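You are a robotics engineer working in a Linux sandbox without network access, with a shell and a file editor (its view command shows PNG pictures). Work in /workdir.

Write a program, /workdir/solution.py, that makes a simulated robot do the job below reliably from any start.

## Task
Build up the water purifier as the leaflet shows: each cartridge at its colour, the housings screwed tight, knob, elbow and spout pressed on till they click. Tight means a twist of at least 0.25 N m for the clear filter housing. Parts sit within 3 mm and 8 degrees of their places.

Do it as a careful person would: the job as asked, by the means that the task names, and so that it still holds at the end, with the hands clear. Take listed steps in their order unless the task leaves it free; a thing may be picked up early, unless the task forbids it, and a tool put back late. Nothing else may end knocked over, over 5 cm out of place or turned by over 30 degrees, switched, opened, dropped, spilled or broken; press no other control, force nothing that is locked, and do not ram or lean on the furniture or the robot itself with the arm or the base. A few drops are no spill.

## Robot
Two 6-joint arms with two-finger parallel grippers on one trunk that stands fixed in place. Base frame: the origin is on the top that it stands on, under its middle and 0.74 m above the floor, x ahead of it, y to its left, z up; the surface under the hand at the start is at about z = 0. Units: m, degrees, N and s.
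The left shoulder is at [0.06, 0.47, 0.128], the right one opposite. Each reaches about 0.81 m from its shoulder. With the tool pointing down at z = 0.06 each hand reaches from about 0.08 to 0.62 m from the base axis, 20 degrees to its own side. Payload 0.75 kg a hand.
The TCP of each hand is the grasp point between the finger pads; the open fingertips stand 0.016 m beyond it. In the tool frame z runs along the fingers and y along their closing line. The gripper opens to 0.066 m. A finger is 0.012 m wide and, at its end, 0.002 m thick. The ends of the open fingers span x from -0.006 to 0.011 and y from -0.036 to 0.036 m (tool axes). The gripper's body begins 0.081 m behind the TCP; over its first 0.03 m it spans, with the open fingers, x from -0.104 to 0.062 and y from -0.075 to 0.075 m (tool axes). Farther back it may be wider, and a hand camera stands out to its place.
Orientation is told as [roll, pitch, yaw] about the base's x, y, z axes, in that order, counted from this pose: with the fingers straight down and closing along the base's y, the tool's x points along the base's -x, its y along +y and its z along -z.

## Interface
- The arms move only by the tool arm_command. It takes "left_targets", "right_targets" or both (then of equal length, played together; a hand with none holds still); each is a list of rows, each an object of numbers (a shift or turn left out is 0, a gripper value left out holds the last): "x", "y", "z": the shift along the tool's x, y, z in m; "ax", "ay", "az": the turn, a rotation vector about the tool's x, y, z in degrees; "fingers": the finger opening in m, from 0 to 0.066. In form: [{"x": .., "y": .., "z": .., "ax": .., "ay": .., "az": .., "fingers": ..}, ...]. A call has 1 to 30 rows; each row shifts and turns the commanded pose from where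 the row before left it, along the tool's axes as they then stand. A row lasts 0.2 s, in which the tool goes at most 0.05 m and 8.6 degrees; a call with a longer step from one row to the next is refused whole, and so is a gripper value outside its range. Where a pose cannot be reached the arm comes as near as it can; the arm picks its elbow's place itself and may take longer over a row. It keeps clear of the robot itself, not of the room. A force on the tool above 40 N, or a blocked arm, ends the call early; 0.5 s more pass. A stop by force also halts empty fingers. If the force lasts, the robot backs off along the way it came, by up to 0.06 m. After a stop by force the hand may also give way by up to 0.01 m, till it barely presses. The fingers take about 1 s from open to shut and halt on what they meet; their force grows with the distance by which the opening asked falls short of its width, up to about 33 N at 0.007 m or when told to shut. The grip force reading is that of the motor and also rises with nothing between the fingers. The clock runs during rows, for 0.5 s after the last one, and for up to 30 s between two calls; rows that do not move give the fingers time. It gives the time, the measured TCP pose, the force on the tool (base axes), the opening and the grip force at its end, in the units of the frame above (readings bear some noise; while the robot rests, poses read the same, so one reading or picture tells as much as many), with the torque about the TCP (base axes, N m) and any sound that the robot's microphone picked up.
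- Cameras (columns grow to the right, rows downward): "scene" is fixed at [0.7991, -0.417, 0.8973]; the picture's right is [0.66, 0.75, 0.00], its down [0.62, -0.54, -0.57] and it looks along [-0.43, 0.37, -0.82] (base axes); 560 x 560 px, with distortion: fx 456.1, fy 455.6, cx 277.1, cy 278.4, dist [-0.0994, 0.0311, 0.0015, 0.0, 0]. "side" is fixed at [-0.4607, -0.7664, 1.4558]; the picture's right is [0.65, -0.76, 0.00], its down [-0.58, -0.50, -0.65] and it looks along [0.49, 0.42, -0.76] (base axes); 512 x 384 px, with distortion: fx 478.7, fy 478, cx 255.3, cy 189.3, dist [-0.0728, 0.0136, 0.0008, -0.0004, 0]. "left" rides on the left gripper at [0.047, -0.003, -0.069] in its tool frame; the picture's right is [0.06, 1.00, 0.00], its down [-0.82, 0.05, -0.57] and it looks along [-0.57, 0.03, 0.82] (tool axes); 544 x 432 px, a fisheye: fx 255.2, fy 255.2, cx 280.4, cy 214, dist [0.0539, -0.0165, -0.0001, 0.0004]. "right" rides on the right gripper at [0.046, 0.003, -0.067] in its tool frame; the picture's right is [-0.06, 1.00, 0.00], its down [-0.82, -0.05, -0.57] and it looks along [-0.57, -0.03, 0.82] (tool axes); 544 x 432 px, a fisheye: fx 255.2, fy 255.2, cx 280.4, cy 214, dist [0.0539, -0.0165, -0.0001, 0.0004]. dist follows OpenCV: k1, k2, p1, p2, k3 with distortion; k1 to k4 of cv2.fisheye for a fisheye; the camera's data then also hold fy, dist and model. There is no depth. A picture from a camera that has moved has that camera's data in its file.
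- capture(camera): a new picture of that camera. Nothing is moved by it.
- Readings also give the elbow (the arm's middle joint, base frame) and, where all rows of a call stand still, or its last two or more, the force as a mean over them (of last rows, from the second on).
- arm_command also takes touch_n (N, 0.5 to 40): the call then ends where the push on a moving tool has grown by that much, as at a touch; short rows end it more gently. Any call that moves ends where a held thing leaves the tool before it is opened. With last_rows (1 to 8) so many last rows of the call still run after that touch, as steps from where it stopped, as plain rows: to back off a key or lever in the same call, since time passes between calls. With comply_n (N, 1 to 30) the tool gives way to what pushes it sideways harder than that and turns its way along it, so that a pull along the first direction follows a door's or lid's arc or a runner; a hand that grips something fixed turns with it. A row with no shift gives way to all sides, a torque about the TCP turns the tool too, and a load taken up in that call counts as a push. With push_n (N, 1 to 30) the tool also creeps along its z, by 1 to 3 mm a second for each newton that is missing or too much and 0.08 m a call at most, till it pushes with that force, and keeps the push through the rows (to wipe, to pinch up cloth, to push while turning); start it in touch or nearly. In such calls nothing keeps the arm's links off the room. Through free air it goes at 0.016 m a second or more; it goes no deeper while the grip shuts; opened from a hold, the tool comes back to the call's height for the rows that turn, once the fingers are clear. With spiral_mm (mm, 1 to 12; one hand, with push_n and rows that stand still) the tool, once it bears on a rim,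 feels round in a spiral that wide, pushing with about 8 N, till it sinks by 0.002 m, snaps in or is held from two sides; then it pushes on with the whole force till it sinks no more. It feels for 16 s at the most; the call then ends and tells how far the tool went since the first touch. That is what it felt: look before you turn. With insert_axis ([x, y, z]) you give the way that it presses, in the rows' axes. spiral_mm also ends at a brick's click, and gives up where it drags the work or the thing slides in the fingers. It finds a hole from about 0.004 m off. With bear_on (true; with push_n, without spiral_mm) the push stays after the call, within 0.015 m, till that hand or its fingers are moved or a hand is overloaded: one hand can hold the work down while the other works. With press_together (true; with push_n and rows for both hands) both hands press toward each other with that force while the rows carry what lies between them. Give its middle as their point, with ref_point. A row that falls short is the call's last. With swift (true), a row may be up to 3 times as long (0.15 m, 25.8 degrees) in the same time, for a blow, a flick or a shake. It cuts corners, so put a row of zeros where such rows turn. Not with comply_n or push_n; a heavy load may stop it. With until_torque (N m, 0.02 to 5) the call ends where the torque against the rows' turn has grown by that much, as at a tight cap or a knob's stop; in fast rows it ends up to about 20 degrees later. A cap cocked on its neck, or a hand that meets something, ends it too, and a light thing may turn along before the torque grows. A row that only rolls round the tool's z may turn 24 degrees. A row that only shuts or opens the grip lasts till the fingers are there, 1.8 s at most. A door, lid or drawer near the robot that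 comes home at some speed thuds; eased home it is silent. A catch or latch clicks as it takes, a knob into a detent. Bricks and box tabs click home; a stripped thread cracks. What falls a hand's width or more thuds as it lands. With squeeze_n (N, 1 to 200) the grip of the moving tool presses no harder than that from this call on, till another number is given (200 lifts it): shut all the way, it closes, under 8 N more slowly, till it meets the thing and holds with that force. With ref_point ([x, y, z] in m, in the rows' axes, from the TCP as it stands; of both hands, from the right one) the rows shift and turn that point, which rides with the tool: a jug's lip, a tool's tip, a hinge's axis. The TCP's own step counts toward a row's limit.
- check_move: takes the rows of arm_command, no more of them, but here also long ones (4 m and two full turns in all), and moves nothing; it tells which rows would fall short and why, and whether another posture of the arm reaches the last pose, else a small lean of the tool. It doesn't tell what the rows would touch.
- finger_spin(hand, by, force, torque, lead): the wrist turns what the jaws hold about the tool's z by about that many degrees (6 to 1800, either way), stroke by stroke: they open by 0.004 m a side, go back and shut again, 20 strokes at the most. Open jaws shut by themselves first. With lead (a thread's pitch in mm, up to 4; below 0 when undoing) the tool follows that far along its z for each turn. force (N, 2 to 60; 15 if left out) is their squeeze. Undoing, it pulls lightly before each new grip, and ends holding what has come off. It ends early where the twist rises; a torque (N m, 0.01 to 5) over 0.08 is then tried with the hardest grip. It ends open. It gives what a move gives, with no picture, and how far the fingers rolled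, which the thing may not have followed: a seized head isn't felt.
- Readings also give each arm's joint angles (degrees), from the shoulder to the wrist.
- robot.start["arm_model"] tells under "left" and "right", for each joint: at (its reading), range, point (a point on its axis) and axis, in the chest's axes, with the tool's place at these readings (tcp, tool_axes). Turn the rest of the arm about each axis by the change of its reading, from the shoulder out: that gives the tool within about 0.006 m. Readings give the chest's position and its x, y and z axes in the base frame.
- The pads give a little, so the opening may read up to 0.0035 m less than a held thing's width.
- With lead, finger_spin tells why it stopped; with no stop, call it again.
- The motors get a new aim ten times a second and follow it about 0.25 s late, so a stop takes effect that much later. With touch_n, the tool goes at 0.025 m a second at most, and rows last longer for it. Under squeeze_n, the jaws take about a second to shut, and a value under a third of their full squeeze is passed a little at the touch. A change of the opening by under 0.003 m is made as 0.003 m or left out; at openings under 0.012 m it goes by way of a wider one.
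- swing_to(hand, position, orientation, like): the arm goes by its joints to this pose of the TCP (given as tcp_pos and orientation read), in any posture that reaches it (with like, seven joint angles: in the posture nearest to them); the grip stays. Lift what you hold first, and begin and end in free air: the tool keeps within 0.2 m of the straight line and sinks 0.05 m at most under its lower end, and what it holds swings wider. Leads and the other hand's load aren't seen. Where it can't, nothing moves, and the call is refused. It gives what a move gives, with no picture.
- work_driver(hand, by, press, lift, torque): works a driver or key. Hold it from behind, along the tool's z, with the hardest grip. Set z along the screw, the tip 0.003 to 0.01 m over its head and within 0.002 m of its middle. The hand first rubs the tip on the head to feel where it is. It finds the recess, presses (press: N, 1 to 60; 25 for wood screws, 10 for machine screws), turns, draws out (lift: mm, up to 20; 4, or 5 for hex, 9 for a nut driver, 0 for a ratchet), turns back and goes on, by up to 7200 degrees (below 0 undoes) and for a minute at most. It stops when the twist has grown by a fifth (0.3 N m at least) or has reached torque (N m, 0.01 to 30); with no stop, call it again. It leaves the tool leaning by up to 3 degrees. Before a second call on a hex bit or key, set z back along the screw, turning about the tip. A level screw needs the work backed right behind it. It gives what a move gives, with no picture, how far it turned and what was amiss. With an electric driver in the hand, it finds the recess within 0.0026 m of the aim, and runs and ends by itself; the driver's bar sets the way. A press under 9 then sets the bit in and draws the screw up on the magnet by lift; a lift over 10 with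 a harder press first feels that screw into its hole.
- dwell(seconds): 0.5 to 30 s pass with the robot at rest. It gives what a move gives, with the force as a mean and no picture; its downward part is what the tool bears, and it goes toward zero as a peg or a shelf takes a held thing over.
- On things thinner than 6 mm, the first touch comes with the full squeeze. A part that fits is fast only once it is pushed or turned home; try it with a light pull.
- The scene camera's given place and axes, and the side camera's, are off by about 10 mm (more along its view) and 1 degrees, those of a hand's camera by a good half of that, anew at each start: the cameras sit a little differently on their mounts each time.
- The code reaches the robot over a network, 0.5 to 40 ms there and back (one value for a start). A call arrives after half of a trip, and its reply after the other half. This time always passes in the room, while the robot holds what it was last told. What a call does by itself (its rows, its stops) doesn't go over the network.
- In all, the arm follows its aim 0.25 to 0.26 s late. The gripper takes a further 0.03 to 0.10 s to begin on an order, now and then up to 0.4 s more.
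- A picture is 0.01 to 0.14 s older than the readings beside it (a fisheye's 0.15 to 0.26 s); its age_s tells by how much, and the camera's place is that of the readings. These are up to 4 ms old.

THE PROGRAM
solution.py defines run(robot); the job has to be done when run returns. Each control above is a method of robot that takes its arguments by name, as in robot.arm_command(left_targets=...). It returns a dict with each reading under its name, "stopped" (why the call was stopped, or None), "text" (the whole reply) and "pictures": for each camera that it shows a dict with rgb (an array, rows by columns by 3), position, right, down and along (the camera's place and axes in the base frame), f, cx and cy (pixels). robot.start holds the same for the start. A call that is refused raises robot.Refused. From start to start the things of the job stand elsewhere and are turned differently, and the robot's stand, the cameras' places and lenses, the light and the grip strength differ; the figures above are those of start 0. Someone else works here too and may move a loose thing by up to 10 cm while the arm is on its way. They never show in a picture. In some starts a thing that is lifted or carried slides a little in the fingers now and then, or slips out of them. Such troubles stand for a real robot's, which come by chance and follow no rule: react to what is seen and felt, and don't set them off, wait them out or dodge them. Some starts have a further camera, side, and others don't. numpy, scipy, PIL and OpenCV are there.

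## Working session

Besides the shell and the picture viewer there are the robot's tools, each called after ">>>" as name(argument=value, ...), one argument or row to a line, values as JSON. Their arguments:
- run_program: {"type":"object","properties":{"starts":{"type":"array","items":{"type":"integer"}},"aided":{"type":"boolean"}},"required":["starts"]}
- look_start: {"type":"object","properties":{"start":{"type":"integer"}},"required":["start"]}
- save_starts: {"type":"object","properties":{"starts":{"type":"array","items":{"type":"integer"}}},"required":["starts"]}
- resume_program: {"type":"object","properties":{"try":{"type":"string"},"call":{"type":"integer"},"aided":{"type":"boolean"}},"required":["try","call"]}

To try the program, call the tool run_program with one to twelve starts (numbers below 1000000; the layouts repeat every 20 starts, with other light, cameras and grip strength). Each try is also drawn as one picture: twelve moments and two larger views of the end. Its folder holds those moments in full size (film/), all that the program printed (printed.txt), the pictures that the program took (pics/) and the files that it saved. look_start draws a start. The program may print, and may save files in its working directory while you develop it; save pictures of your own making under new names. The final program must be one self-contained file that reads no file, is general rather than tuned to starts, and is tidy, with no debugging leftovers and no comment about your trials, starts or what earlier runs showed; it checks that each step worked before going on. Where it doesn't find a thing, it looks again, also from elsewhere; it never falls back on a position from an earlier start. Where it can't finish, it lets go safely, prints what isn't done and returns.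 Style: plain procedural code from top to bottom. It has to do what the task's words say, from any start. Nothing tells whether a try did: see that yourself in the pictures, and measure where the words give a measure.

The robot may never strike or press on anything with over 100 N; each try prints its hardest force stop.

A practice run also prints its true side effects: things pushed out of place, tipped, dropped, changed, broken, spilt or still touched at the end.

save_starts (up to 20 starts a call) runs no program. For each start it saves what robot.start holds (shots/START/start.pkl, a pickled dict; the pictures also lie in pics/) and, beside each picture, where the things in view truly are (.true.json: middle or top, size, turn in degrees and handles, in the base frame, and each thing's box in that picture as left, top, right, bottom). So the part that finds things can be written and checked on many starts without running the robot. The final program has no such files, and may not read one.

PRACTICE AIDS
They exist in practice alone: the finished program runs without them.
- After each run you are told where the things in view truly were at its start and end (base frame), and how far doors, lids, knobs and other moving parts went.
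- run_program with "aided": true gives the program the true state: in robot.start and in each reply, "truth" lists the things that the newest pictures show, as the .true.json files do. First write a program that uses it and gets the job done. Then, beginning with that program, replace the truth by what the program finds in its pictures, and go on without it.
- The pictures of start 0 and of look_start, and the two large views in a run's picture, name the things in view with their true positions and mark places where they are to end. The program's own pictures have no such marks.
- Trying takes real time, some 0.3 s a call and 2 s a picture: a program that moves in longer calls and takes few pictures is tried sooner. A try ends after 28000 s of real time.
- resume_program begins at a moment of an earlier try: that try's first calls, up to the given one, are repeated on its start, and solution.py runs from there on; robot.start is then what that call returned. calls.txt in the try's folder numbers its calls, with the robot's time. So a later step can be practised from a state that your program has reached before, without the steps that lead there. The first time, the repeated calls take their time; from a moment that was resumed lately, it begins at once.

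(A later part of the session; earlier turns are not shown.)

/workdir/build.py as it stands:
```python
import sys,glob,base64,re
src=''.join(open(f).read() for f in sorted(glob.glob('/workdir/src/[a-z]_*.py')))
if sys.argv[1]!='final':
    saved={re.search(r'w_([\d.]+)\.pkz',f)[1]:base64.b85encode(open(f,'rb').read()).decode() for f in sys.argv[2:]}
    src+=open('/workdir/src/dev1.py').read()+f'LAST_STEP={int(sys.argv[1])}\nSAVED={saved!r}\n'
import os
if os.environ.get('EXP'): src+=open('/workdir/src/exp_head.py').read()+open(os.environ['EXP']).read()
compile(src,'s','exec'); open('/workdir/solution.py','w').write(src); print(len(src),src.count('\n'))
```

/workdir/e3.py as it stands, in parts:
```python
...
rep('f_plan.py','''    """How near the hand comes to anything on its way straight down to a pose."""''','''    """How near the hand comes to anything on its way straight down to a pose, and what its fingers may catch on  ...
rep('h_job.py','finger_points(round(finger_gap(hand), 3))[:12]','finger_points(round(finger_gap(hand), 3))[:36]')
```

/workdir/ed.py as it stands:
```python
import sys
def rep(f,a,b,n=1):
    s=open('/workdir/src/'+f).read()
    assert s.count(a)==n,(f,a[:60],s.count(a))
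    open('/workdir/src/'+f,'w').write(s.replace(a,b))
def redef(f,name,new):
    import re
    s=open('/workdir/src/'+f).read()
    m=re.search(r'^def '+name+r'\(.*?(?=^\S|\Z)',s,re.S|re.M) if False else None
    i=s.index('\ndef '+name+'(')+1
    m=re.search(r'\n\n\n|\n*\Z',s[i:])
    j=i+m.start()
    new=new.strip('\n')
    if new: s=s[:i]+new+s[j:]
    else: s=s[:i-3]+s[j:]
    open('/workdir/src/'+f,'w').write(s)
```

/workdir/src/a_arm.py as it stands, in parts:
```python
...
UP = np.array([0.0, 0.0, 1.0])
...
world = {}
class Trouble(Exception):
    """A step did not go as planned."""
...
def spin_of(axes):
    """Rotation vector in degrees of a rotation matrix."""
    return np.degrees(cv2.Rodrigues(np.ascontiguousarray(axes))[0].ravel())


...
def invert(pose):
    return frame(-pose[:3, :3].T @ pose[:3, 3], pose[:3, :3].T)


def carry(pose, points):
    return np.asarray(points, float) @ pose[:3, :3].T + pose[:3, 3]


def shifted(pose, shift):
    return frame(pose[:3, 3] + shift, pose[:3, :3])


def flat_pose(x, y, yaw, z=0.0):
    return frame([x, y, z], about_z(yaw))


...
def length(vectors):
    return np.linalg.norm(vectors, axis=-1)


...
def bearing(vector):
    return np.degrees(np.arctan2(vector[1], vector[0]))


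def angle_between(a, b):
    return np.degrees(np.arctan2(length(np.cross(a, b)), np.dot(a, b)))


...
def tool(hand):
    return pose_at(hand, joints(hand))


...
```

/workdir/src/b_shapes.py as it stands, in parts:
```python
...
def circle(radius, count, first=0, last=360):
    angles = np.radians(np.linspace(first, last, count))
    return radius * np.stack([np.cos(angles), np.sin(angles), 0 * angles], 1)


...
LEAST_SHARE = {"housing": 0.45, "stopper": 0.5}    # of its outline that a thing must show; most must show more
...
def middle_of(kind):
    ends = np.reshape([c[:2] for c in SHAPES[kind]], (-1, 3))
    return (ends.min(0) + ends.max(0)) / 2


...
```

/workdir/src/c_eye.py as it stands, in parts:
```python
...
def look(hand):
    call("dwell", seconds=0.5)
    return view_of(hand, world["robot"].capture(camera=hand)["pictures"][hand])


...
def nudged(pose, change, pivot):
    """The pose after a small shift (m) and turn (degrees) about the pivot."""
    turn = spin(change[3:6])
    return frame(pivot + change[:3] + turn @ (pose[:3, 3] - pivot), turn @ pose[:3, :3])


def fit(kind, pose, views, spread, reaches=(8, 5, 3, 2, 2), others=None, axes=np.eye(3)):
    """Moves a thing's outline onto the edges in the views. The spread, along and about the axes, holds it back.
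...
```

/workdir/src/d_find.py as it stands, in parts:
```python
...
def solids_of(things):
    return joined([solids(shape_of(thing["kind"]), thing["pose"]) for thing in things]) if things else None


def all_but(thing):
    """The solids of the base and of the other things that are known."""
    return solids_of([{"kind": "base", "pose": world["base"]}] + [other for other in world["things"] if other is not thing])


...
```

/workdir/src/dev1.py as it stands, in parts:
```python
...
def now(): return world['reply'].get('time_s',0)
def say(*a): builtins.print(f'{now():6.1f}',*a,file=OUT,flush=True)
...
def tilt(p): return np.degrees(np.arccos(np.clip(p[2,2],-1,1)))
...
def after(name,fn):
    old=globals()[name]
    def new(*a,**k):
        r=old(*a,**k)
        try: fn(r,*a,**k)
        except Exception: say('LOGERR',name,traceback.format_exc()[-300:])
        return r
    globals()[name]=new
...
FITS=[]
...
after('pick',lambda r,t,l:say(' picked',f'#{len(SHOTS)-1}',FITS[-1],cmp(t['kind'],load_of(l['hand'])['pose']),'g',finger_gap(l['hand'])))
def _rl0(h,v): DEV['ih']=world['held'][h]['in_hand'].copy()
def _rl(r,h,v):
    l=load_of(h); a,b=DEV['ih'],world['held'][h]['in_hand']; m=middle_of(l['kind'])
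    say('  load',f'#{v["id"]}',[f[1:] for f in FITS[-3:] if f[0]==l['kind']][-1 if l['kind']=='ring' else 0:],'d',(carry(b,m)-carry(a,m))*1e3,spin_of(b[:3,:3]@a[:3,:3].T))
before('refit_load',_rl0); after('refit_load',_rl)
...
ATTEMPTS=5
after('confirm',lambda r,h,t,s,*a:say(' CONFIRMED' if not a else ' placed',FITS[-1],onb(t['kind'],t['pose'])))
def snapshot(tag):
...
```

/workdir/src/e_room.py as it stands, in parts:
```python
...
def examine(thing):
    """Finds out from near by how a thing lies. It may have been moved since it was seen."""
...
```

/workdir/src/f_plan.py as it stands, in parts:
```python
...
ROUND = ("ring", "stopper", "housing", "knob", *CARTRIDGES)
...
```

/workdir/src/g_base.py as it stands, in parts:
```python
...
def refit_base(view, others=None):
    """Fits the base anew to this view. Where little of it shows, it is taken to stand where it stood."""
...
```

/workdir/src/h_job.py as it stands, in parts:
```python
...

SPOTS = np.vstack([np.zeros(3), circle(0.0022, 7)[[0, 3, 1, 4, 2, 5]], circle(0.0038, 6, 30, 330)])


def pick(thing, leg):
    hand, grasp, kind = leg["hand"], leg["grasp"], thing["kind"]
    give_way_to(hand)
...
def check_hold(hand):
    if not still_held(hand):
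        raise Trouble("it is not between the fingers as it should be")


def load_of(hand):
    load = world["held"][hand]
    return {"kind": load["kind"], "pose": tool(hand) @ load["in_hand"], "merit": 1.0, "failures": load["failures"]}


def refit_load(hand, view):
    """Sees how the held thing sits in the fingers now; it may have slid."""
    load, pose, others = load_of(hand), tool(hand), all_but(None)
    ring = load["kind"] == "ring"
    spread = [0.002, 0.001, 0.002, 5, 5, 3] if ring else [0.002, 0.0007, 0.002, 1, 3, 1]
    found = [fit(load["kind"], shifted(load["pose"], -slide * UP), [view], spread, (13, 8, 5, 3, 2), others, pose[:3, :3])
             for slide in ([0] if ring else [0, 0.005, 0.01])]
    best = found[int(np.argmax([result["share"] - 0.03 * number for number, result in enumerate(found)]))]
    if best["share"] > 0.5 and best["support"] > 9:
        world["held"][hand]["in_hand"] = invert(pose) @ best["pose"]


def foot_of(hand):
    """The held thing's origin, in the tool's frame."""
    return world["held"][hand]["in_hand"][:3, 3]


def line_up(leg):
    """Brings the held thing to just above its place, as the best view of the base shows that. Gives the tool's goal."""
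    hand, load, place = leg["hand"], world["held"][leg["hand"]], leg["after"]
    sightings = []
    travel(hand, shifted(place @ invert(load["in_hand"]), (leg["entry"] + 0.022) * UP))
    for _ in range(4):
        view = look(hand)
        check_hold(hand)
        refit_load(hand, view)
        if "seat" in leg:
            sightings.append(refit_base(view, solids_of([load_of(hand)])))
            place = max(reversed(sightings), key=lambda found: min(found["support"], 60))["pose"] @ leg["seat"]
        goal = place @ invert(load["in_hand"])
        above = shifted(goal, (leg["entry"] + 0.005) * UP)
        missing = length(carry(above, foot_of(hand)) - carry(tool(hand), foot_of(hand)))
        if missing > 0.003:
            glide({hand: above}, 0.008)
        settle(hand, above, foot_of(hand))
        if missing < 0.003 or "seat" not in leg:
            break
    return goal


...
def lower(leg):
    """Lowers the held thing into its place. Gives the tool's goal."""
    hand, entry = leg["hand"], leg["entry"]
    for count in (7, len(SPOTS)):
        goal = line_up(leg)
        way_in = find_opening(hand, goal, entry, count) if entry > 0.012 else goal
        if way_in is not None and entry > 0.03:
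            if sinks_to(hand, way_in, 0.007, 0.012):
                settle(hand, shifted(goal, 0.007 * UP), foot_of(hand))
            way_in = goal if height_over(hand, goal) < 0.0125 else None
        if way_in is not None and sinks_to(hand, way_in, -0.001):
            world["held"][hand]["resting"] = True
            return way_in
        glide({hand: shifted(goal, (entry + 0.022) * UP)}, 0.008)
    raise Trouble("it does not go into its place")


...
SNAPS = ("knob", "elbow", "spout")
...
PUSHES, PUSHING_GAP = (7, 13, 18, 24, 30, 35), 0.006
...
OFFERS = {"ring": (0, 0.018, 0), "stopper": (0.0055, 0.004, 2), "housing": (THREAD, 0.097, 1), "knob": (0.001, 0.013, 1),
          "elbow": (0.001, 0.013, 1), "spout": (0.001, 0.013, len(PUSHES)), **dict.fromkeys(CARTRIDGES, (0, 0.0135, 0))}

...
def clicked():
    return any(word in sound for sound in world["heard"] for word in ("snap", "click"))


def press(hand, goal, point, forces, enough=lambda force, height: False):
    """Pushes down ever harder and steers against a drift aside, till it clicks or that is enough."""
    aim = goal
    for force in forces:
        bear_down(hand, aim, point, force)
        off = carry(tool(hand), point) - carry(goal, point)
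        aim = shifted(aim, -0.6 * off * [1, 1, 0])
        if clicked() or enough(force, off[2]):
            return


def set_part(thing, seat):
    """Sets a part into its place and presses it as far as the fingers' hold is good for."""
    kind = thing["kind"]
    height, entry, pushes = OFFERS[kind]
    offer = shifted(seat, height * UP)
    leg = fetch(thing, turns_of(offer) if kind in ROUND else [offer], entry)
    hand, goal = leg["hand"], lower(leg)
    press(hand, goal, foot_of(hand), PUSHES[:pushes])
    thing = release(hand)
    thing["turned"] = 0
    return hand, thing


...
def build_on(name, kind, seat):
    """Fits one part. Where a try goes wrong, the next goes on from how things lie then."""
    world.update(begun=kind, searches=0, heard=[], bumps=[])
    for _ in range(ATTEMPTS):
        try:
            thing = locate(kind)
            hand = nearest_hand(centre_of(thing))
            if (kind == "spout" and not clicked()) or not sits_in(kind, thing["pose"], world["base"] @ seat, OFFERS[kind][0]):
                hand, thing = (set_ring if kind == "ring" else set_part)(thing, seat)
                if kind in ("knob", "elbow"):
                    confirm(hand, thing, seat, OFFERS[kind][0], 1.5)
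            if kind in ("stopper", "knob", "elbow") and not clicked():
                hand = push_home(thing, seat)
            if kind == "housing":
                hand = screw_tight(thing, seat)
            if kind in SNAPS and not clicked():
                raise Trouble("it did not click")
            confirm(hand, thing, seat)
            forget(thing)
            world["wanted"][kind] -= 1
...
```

```bash
cd /workdir && cat > e5.py <<'E'
from ed import *
redef('h_job.py','refit_load','''
def refit_load(hand, view, bumped):
    """Sees how the held thing sits in the fingers now. It may have slid down, or swivelled where it was bumped."""
    load, pose, others = load_of(hand), tool(hand), all_but(None)
    kind, grasped = load["kind"], carry(load["pose"], world["held"][hand]["grasp"]["point"])
    spread, reaches = LEEWAY.get(kind, ([0.002, 0.0007, 0.002, 1, 3, 1], (13, 8, 5, 3, 2)))
    changes = [np.array([0, 0, -slide, 0, 0, 0]) for slide in ([0] if kind == "ring" else [0, 0.005, 0.01])]
    changes += [np.array([0, 0, 0, *swivel * pose[:3, 1]]) for swivel in (-5, 5, -10, 10) if bumped]
    found = [fit(kind, nudged(load["pose"], change, grasped), [view], spread, reaches, others, pose[:3, :3]) for change in changes]
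    doubt = np.minimum(np.arange(len(found)), 1) * (0.15 if kind == "spout" and not bumped else 0.07)
    best = found[int(np.argmax([result["support"] / (result["shown"] + 3) for result in found] - doubt))]
    if best["share"] > 0.5 and best["support"] > 9:
        world["held"][hand]["in_hand"] = invert(pose) @ best["pose"]
''')
rep('h_job.py','''circle(0.0038, 6, 30, 330)])
''','''circle(0.0038, 6, 30, 330)])

# How freely these things are fitted to a picture while they are held, and how far off (pixels) their edges are sought.
LEEWAY = {"ring": ([0.002, 0.001, 0.002, 5, 5, 3], (13, 8, 5, 3, 2)), "spout": ([0.0004, 0.0005, 0.001, 0.7, 1.2, 1], (4, 3, 2))}
''')
rep('h_job.py','def line_up(leg):','def line_up(leg, bumped=False):')
rep('h_job.py','''    for _ in range(4):
        view = look(hand)
        check_hold(hand)
        refit_load(hand, view)
''','''    for number in range(4):
        view = look(hand)
        check_hold(hand)
        refit_load(hand, view, bumped and number == 0)
''')
rep('h_job.py','''    for count in (7, len(SPOTS)):
        goal = line_up(leg)
''','''    for number, count in enumerate((7, len(SPOTS), len(SPOTS))):
        goal = line_up(leg, number > 0)
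''')
rep('h_job.py','"elbow": (0.001, 0.013, 1)','"elbow": (0.001, 0.013, 4)')
rep('h_job.py','''    press(hand, goal, foot_of(hand), PUSHES[:pushes])
''','''    press(hand, goal, foot_of(hand), PUSHES[:pushes], lambda force, height: kind == "elbow" and height < -0.003)
''')
rep('h_job.py','def press(hand, goal, point, forces, enough=lambda force, height: False):','def press(hand, goal, point, forces, enough):')
redef('h_job.py','sits_in','''
def sits_in(kind, pose, seat, higher):
    """Whether a part sits in its seat. One that may rest higher, not yet home, may lean more but must face the right way."""
    off = invert(seat) @ pose
    shift = carry(off, middle_of(kind)) - middle_of(kind)
    lean, turn = angle_between(off[:3, 2], UP), 0 if kind in ROUND else abs(bearing(off[:, 0]))
    if higher:
        return length(shift - np.clip(shift[2], 0, higher) * UP) < 0.0045 and lean < 11 and turn < 5
    return length(shift) < 0.003 and np.hypot(lean, turn) < 7.5
''')
redef('h_job.py','confirm','''
def confirm(hand, thing, seat, higher=0.0):
    """Looks whether a part sits in its seat: first from where the hand is, in doubt from two more sides."""
    kind, view = thing["kind"], look(hand)
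    thing["pose"] = shifted(world["base"] @ seat, higher * UP)
    place = refit_base(view, solids_of([thing]))["pose"] @ seat
    found = max((fit(kind, place @ flat_pose(0, 0, yaw, higher), [view], [0.002, 0.002, 0.003, 3, 3, 5], (8, 5, 3, 2), all_but(thing))
                 for yaw in ([0] if kind in ROUND else [0, -7, 7])), key=lambda result: result["support"])
    if found["share"] > LEAST_SHARE.get(kind, 0.6) and sits_in(kind, found["pose"], place, higher):
        return
    if not (examine(thing) and sits_in(kind, thing["pose"], world["base"] @ seat, higher)):
        raise Trouble("it does not sit right")
''')
rep('h_job.py','''                if kind in ("knob", "elbow"):
                    confirm(hand, thing, seat, OFFERS[kind][0], 1.5)
''','''                if kind in ("knob", "elbow") and not clicked():
                    confirm(hand, thing, seat, OFFERS[kind][0])
''')
rep('h_job.py','''            if (kind == "spout" and not clicked()) or not sits_in(kind, thing["pose"], world["base"] @ seat, OFFERS[kind][0]):
''','''            home = kind in SNAPS and clicked()
            if (kind == "spout" and not home) or not sits_in(kind, thing["pose"], world["base"] @ seat, OFFERS[kind][0] * (not home)):
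''')
rep('dev1.py','def _rl0(h,v):','def _rl0(h,v,b):')
rep('dev1.py','def _rl(r,h,v):','def _rl(r,h,v,bb):')
rep('dev1.py','for f in FITS[-3:] if f[0]','for f in FITS[-7 if bb else -3:] if f[0]')
rep('dev1.py',"""after('confirm',lambda r,h,t,s,*a""","""after('sits_in',lambda r,k,p,s,h:say('  sits',r,(carry(invert(s)@p,middle_of(k))-middle_of(k))*1e3,spin_of((invert(s)@p)[:3,:3]) if k not in ROUND else round(tilt(p))) if length(p[:3,3]-s[:3,3])<0.03 else None)
after('confirm',lambda r,h,t,s,*a""")
E
python3 e5.py && python3 build.py 15
```

```text
107103 2110
```

>>> run_program(
  starts=[65,69,70,71],
  aided=true,
)

```text
start 65: the program ran to its end; ended at 1357 s after 1169 calls; force stops 0; side effects: none; picture: runs/035_start65/film.png
truly, at the start (base frame, m): purifier base middle [0.381, -0.048, 0.029], turned 2.0 degrees; red sealing ring middle [0.31, 0.323, 0.013], turned -90.0 degrees; white filter cartridge middle [0.51, 0.21, 0.047], turned 162.0 degrees; blue cartridge stopper middle [0.559, 0.298, 0.01], turned -157.0 degrees; red sealing ring middle [0.31, 0.235, 0.013], turned -90.0 degrees; black filter cartridge middle [0.48, 0.147, 0.047], turned -90.0 degrees; blue cartridge stopper middle [0.418, 0.22, 0.013], turned 102.0 degrees; red sealing ring middle [0.31, 0.147, 0.013], turned -90.0 degrees; orange filter cartridge middle [0.48, 0.323, 0.047], turned -90.0 degrees; blue cartridge stopper middle [0.473, 0.088, 0.009], turned 159.0 degrees; clear filter housing middle [0.448, -0.286, 0.032], turned -44.0 degrees; clear filter housing middle [0.51, -0.448, 0.032], turned 78.0 degrees; clear filter housing middle [0.521, -0.583, 0.028], turned 143.0 degrees; blue inlet elbow middle [0.377, -0.371, 0.012], turned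 1.0 degrees; black flow knob middle [0.303, -0.546, 0.01], turned 126.0 degrees; swan neck spout middle [0.359, -0.305, 0.076], turned -90.0 degrees
truly, at the end (base frame, m): purifier base middle [0.25, 0.0, 0.029], turned -5.0 degrees; red sealing ring middle [0.34, 0.021, 0.032], turned -50.0 degrees; white filter cartridge middle [0.164, 0.035, 0.087], turned 173.0 degrees; blue cartridge stopper middle [0.252, 0.027, 0.13], turned -143.0 degrees; red sealing ring middle [0.164, 0.035, 0.032], turned -65.0 degrees; black filter cartridge middle [0.252, 0.027, 0.087], turned -79.0 degrees; blue cartridge stopper middle [0.339, 0.02, 0.13], turned 65.0 degrees; red sealing ring middle [0.252, 0.027, 0.032], turned -50.0 degrees; orange filter cartridge middle [0.34, 0.02, 0.087], turned -126.0 degrees; blue cartridge stopper middle [0.164, 0.035, 0.13], turned -133.0 degrees; clear filter housing middle [0.34, 0.021, 0.091], turned -68.0 degrees; clear filter housing middle [0.165, 0.035, 0.091], turned -89.0 degrees; clear filter housing middle [0.252, 0.028, 0.091], turned -88.0 degrees; blue inlet elbow middle [0.133, -0.046, 0.048], turned -10.0 degrees; black flow knob middle [0.246, -0.044, 0.044], turned 166.0 degrees; swan neck spout middle [0.356, -0.075, 0.095], turned -5.0 degrees
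stopper 1: it is no longer where it was seen
elbow: it does not sit right
The purifier is built up.

start 69: the program ran to its end; ended at 700 s after 609 calls; force stops 0; side effects: none; picture: runs/035_start69/film.png
truly, at the start (base frame, m): purifier base middle [0.383, -0.012, 0.029], turned -44.0 degrees; red sealing ring middle [0.31, 0.373, 0.013], turned -90.0 degrees; white filter cartridge middle [0.468, 0.264, 0.047], turned -93.0 degrees; blue cartridge stopper middle [0.513, 0.434, 0.009], turned -122.0 degrees; red sealing ring middle [0.31, 0.285, 0.013], turned -90.0 degrees; black filter cartridge middle [0.5, 0.184, 0.047], turned -67.0 degrees; blue cartridge stopper middle [0.401, 0.35, 0.013], turned 91.0 degrees; red sealing ring middle [0.31, 0.197, 0.013], turned -90.0 degrees; orange filter cartridge middle [0.477, 0.341, 0.047], turned -150.0 degrees; blue cartridge stopper middle [0.436, 0.195, 0.013], turned -137.0 degrees; clear filter housing middle [0.48, -0.237, 0.061], turned -90.0 degrees; clear filter housing middle [0.484, -0.326, 0.032], turned -172.0 degrees; clear filter housing middle [0.503, -0.404, 0.061], turned 85.0 degrees; blue inlet elbow middle [0.414, -0.299, 0.012], turned -41.0 degrees; black flow knob middle [0.348, -0.346, 0.014], turned 15.0 degrees; swan neck spout middle [0.359, -0.255, 0.076], turned -90.0 degrees
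truly, at the end (base frame, m): purifier base middle [0.244, 0.001, 0.029], turned -5.0 degrees; red sealing ring middle [0.31, 0.373, 0.013], turned -90.0 degrees; white filter cartridge middle [0.468, 0.264, 0.047], turned -93.0 degrees; blue cartridge stopper middle [0.513, 0.434, 0.009], turned -122.0 degrees; red sealing ring middle [0.31, 0.285, 0.013], turned -90.0 degrees; black filter cartridge middle [0.5, 0.184, 0.047], turned -67.0 degrees; blue cartridge stopper middle [0.401, 0.35, 0.013], turned 91.0 degrees; red sealing ring middle [0.31, 0.197, 0.013], turned -90.0 degrees; orange filter cartridge middle [0.477, 0.341, 0.047], turned -150.0 degrees; blue cartridge stopper middle [0.436, 0.195, 0.013], turned -137.0 degrees; clear filter housing middle [0.48, -0.237, 0.061], turned -90.0 degrees; clear filter housing middle [0.484, -0.326, 0.032], turned -172.0 degrees; clear filter housing middle [0.503, -0.404, 0.061], turned 85.0 degrees; blue inlet elbow middle [0.414, -0.299, 0.012], turned -41.0 degrees; black flow knob middle [0.348, -0.346, 0.014], turned 15.0 degrees; swan neck spout middle [0.359, -0.255, 0.076], turned -90.0 degrees
Stopped: the base could not be set up
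Not done: sealing ring 1, sealing ring 2, sealing ring 3, cartridge 1, cartridge 2, cartridge 3, stopper 1, stopper 2, stopper 3, housing 1, housing 2, housing 3, knob, elbow, spout

start 70: the program ran to its end; ended at 1279 s after 1037 calls; force stops 0; side effects: none; picture: runs/035_start70/film.png
truly, at the start (base frame, m): purifier base middle [0.353, 0.085, 0.029], turned -86.0 degrees; red sealing ring middle [0.26, 0.473, 0.013], turned -90.0 degrees; white filter cartridge middle [0.463, 0.402, 0.047], turned -89.0 degrees; blue cartridge stopper middle [0.344, 0.459, 0.013], turned -130.0 degrees; red sealing ring middle [0.26, 0.385, 0.013], turned -90.0 degrees; black filter cartridge middle [0.426, 0.271, 0.047], turned -139.0 degrees; blue cartridge stopper middle [0.411, 0.347, 0.013], turned 10.0 degrees; red sealing ring middle [0.26, 0.297, 0.013], turned -90.0 degrees; orange filter cartridge middle [0.471, 0.473, 0.047], turned 117.0 degrees; blue cartridge stopper middle [0.47, 0.046, 0.009], turned -23.0 degrees; clear filter housing middle [0.43, -0.137, 0.061], turned -90.0 degrees; clear filter housing middle [0.43, -0.225, 0.061], turned -90.0 degrees; clear filter housing middle [0.43, -0.313, 0.061], turned -90.0 degrees; blue inlet elbow middle [0.354, -0.222, 0.012], turned 49.0 degrees; black flow knob middle [0.278, -0.26, 0.014], turned 39.0 degrees; swan neck spout middle [0.309, -0.155, 0.076], turned -90.0 degrees
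truly, at the end (base frame, m): purifier base middle [0.25, 0.002, 0.029], turned -7.0 degrees; red sealing ring middle [0.34, 0.02, 0.032], turned -52.0 degrees; white filter cartridge middle [0.166, 0.04, 0.087], turned -97.0 degrees; blue cartridge stopper middle [0.34, 0.021, 0.13], turned -108.0 degrees; red sealing ring middle [0.252, 0.03, 0.032], turned -69.0 degrees; black filter cartridge middle [0.253, 0.03, 0.087], turned -145.0 degrees; blue cartridge stopper middle [0.165, 0.041, 0.13], turned -131.0 degrees; red sealing ring middle [0.165, 0.04, 0.032], turned -66.0 degrees; orange filter cartridge middle [0.34, 0.02, 0.087], turned 64.0 degrees; blue cartridge stopper middle [0.253, 0.03, 0.13], turned 102.0 degrees; clear filter housing middle [0.166, 0.04, 0.091], turned -103.0 degrees; clear filter housing middle [0.341, 0.02, 0.091], turned -56.0 degrees; clear filter housing middle [0.253, 0.03, 0.091], turned -71.0 degrees; blue inlet elbow middle [0.355, -0.224, 0.012], turned 49.0 degrees; black flow knob middle [0.245, -0.041, 0.044], turned -13.0 degrees; swan neck spout middle [0.309, -0.158, 0.076], turned -89.0 degrees
elbow: no hand can take it as it lies
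elbow: no hand can take it as it lies
elbow: no hand can take it as it lies
elbow: no hand can take it as it lies
elbow: no hand can take it as it lies
Stopped: it could not be fitted
Not done: elbow, spout

start 71: the program ran to its end; ended at 1422 s after 1208 calls; force stops 0; side effects: none; picture: runs/035_start71/film.png
truly, at the start (base frame, m): purifier base middle [0.334, 0.031, 0.029], turned 58.0 degrees; red sealing ring middle [0.26, 0.423, 0.013], turned -90.0 degrees; white filter cartridge middle [0.402, 0.336, 0.047], turned 125.0 degrees; blue cartridge stopper middle [0.411, 0.419, 0.013], turned 112.0 degrees; red sealing ring middle [0.26, 0.335, 0.013], turned -90.0 degrees; black filter cartridge middle [0.441, 0.228, 0.047], turned 44.0 degrees; blue cartridge stopper middle [0.34, 0.303, 0.013], turned 106.0 degrees; red sealing ring middle [0.26, 0.247, 0.013], turned -90.0 degrees; orange filter cartridge middle [0.467, 0.425, 0.047], turned -180.0 degrees; blue cartridge stopper middle [0.379, 0.224, 0.013], turned 91.0 degrees; clear filter housing middle [0.38, -0.197, 0.032], turned -139.0 degrees; clear filter housing middle [0.43, -0.275, 0.061], turned -90.0 degrees; clear filter housing middle [0.378, -0.348, 0.032], turned 161.0 degrees; blue inlet elbow middle [0.356, -0.267, 0.012], turned -89.0 degrees; black flow knob middle [0.247, -0.292, 0.014], turned -174.0 degrees; swan neck spout middle [0.309, -0.205, 0.076], turned -90.0 degrees
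truly, at the end (base frame, m): purifier base middle [0.254, 0.0, 0.029], turned -4.0 degrees; red sealing ring middle [0.343, 0.021, 0.032], turned -48.0 degrees; white filter cartridge middle [0.168, 0.034, 0.087], turned 59.0 degrees; blue cartridge stopper middle [0.255, 0.028, 0.13], turned -10.0 degrees; red sealing ring middle [0.256, 0.027, 0.032], turned -63.0 degrees; black filter cartridge middle [0.256, 0.028, 0.087], turned 86.0 degrees; blue cartridge stopper middle [0.343, 0.022, 0.13], turned -19.0 degrees; red sealing ring middle [0.167, 0.034, 0.032], turned -59.0 degrees; orange filter cartridge middle [0.343, 0.022, 0.087], turned 131.0 degrees; blue cartridge stopper middle [0.168, 0.035, 0.13], turned -34.0 degrees; clear filter housing middle [0.344, 0.021, 0.091], turned -170.0 degrees; clear filter housing middle [0.256, 0.028, 0.091], turned -84.0 degrees; clear filter housing middle [0.168, 0.034, 0.091], turned -171.0 degrees; blue inlet elbow middle [0.14, -0.048, 0.048], turned 7.0 degrees; black flow knob middle [0.251, -0.044, 0.044], turned 120.0 degrees; swan neck spout middle [0.36, -0.075, 0.095], turned -6.0 degrees
moving the base: stopped in row 1 (right hand): the held thing left the tool; the commanded pose is now the measured one
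The purifier is built up.
```

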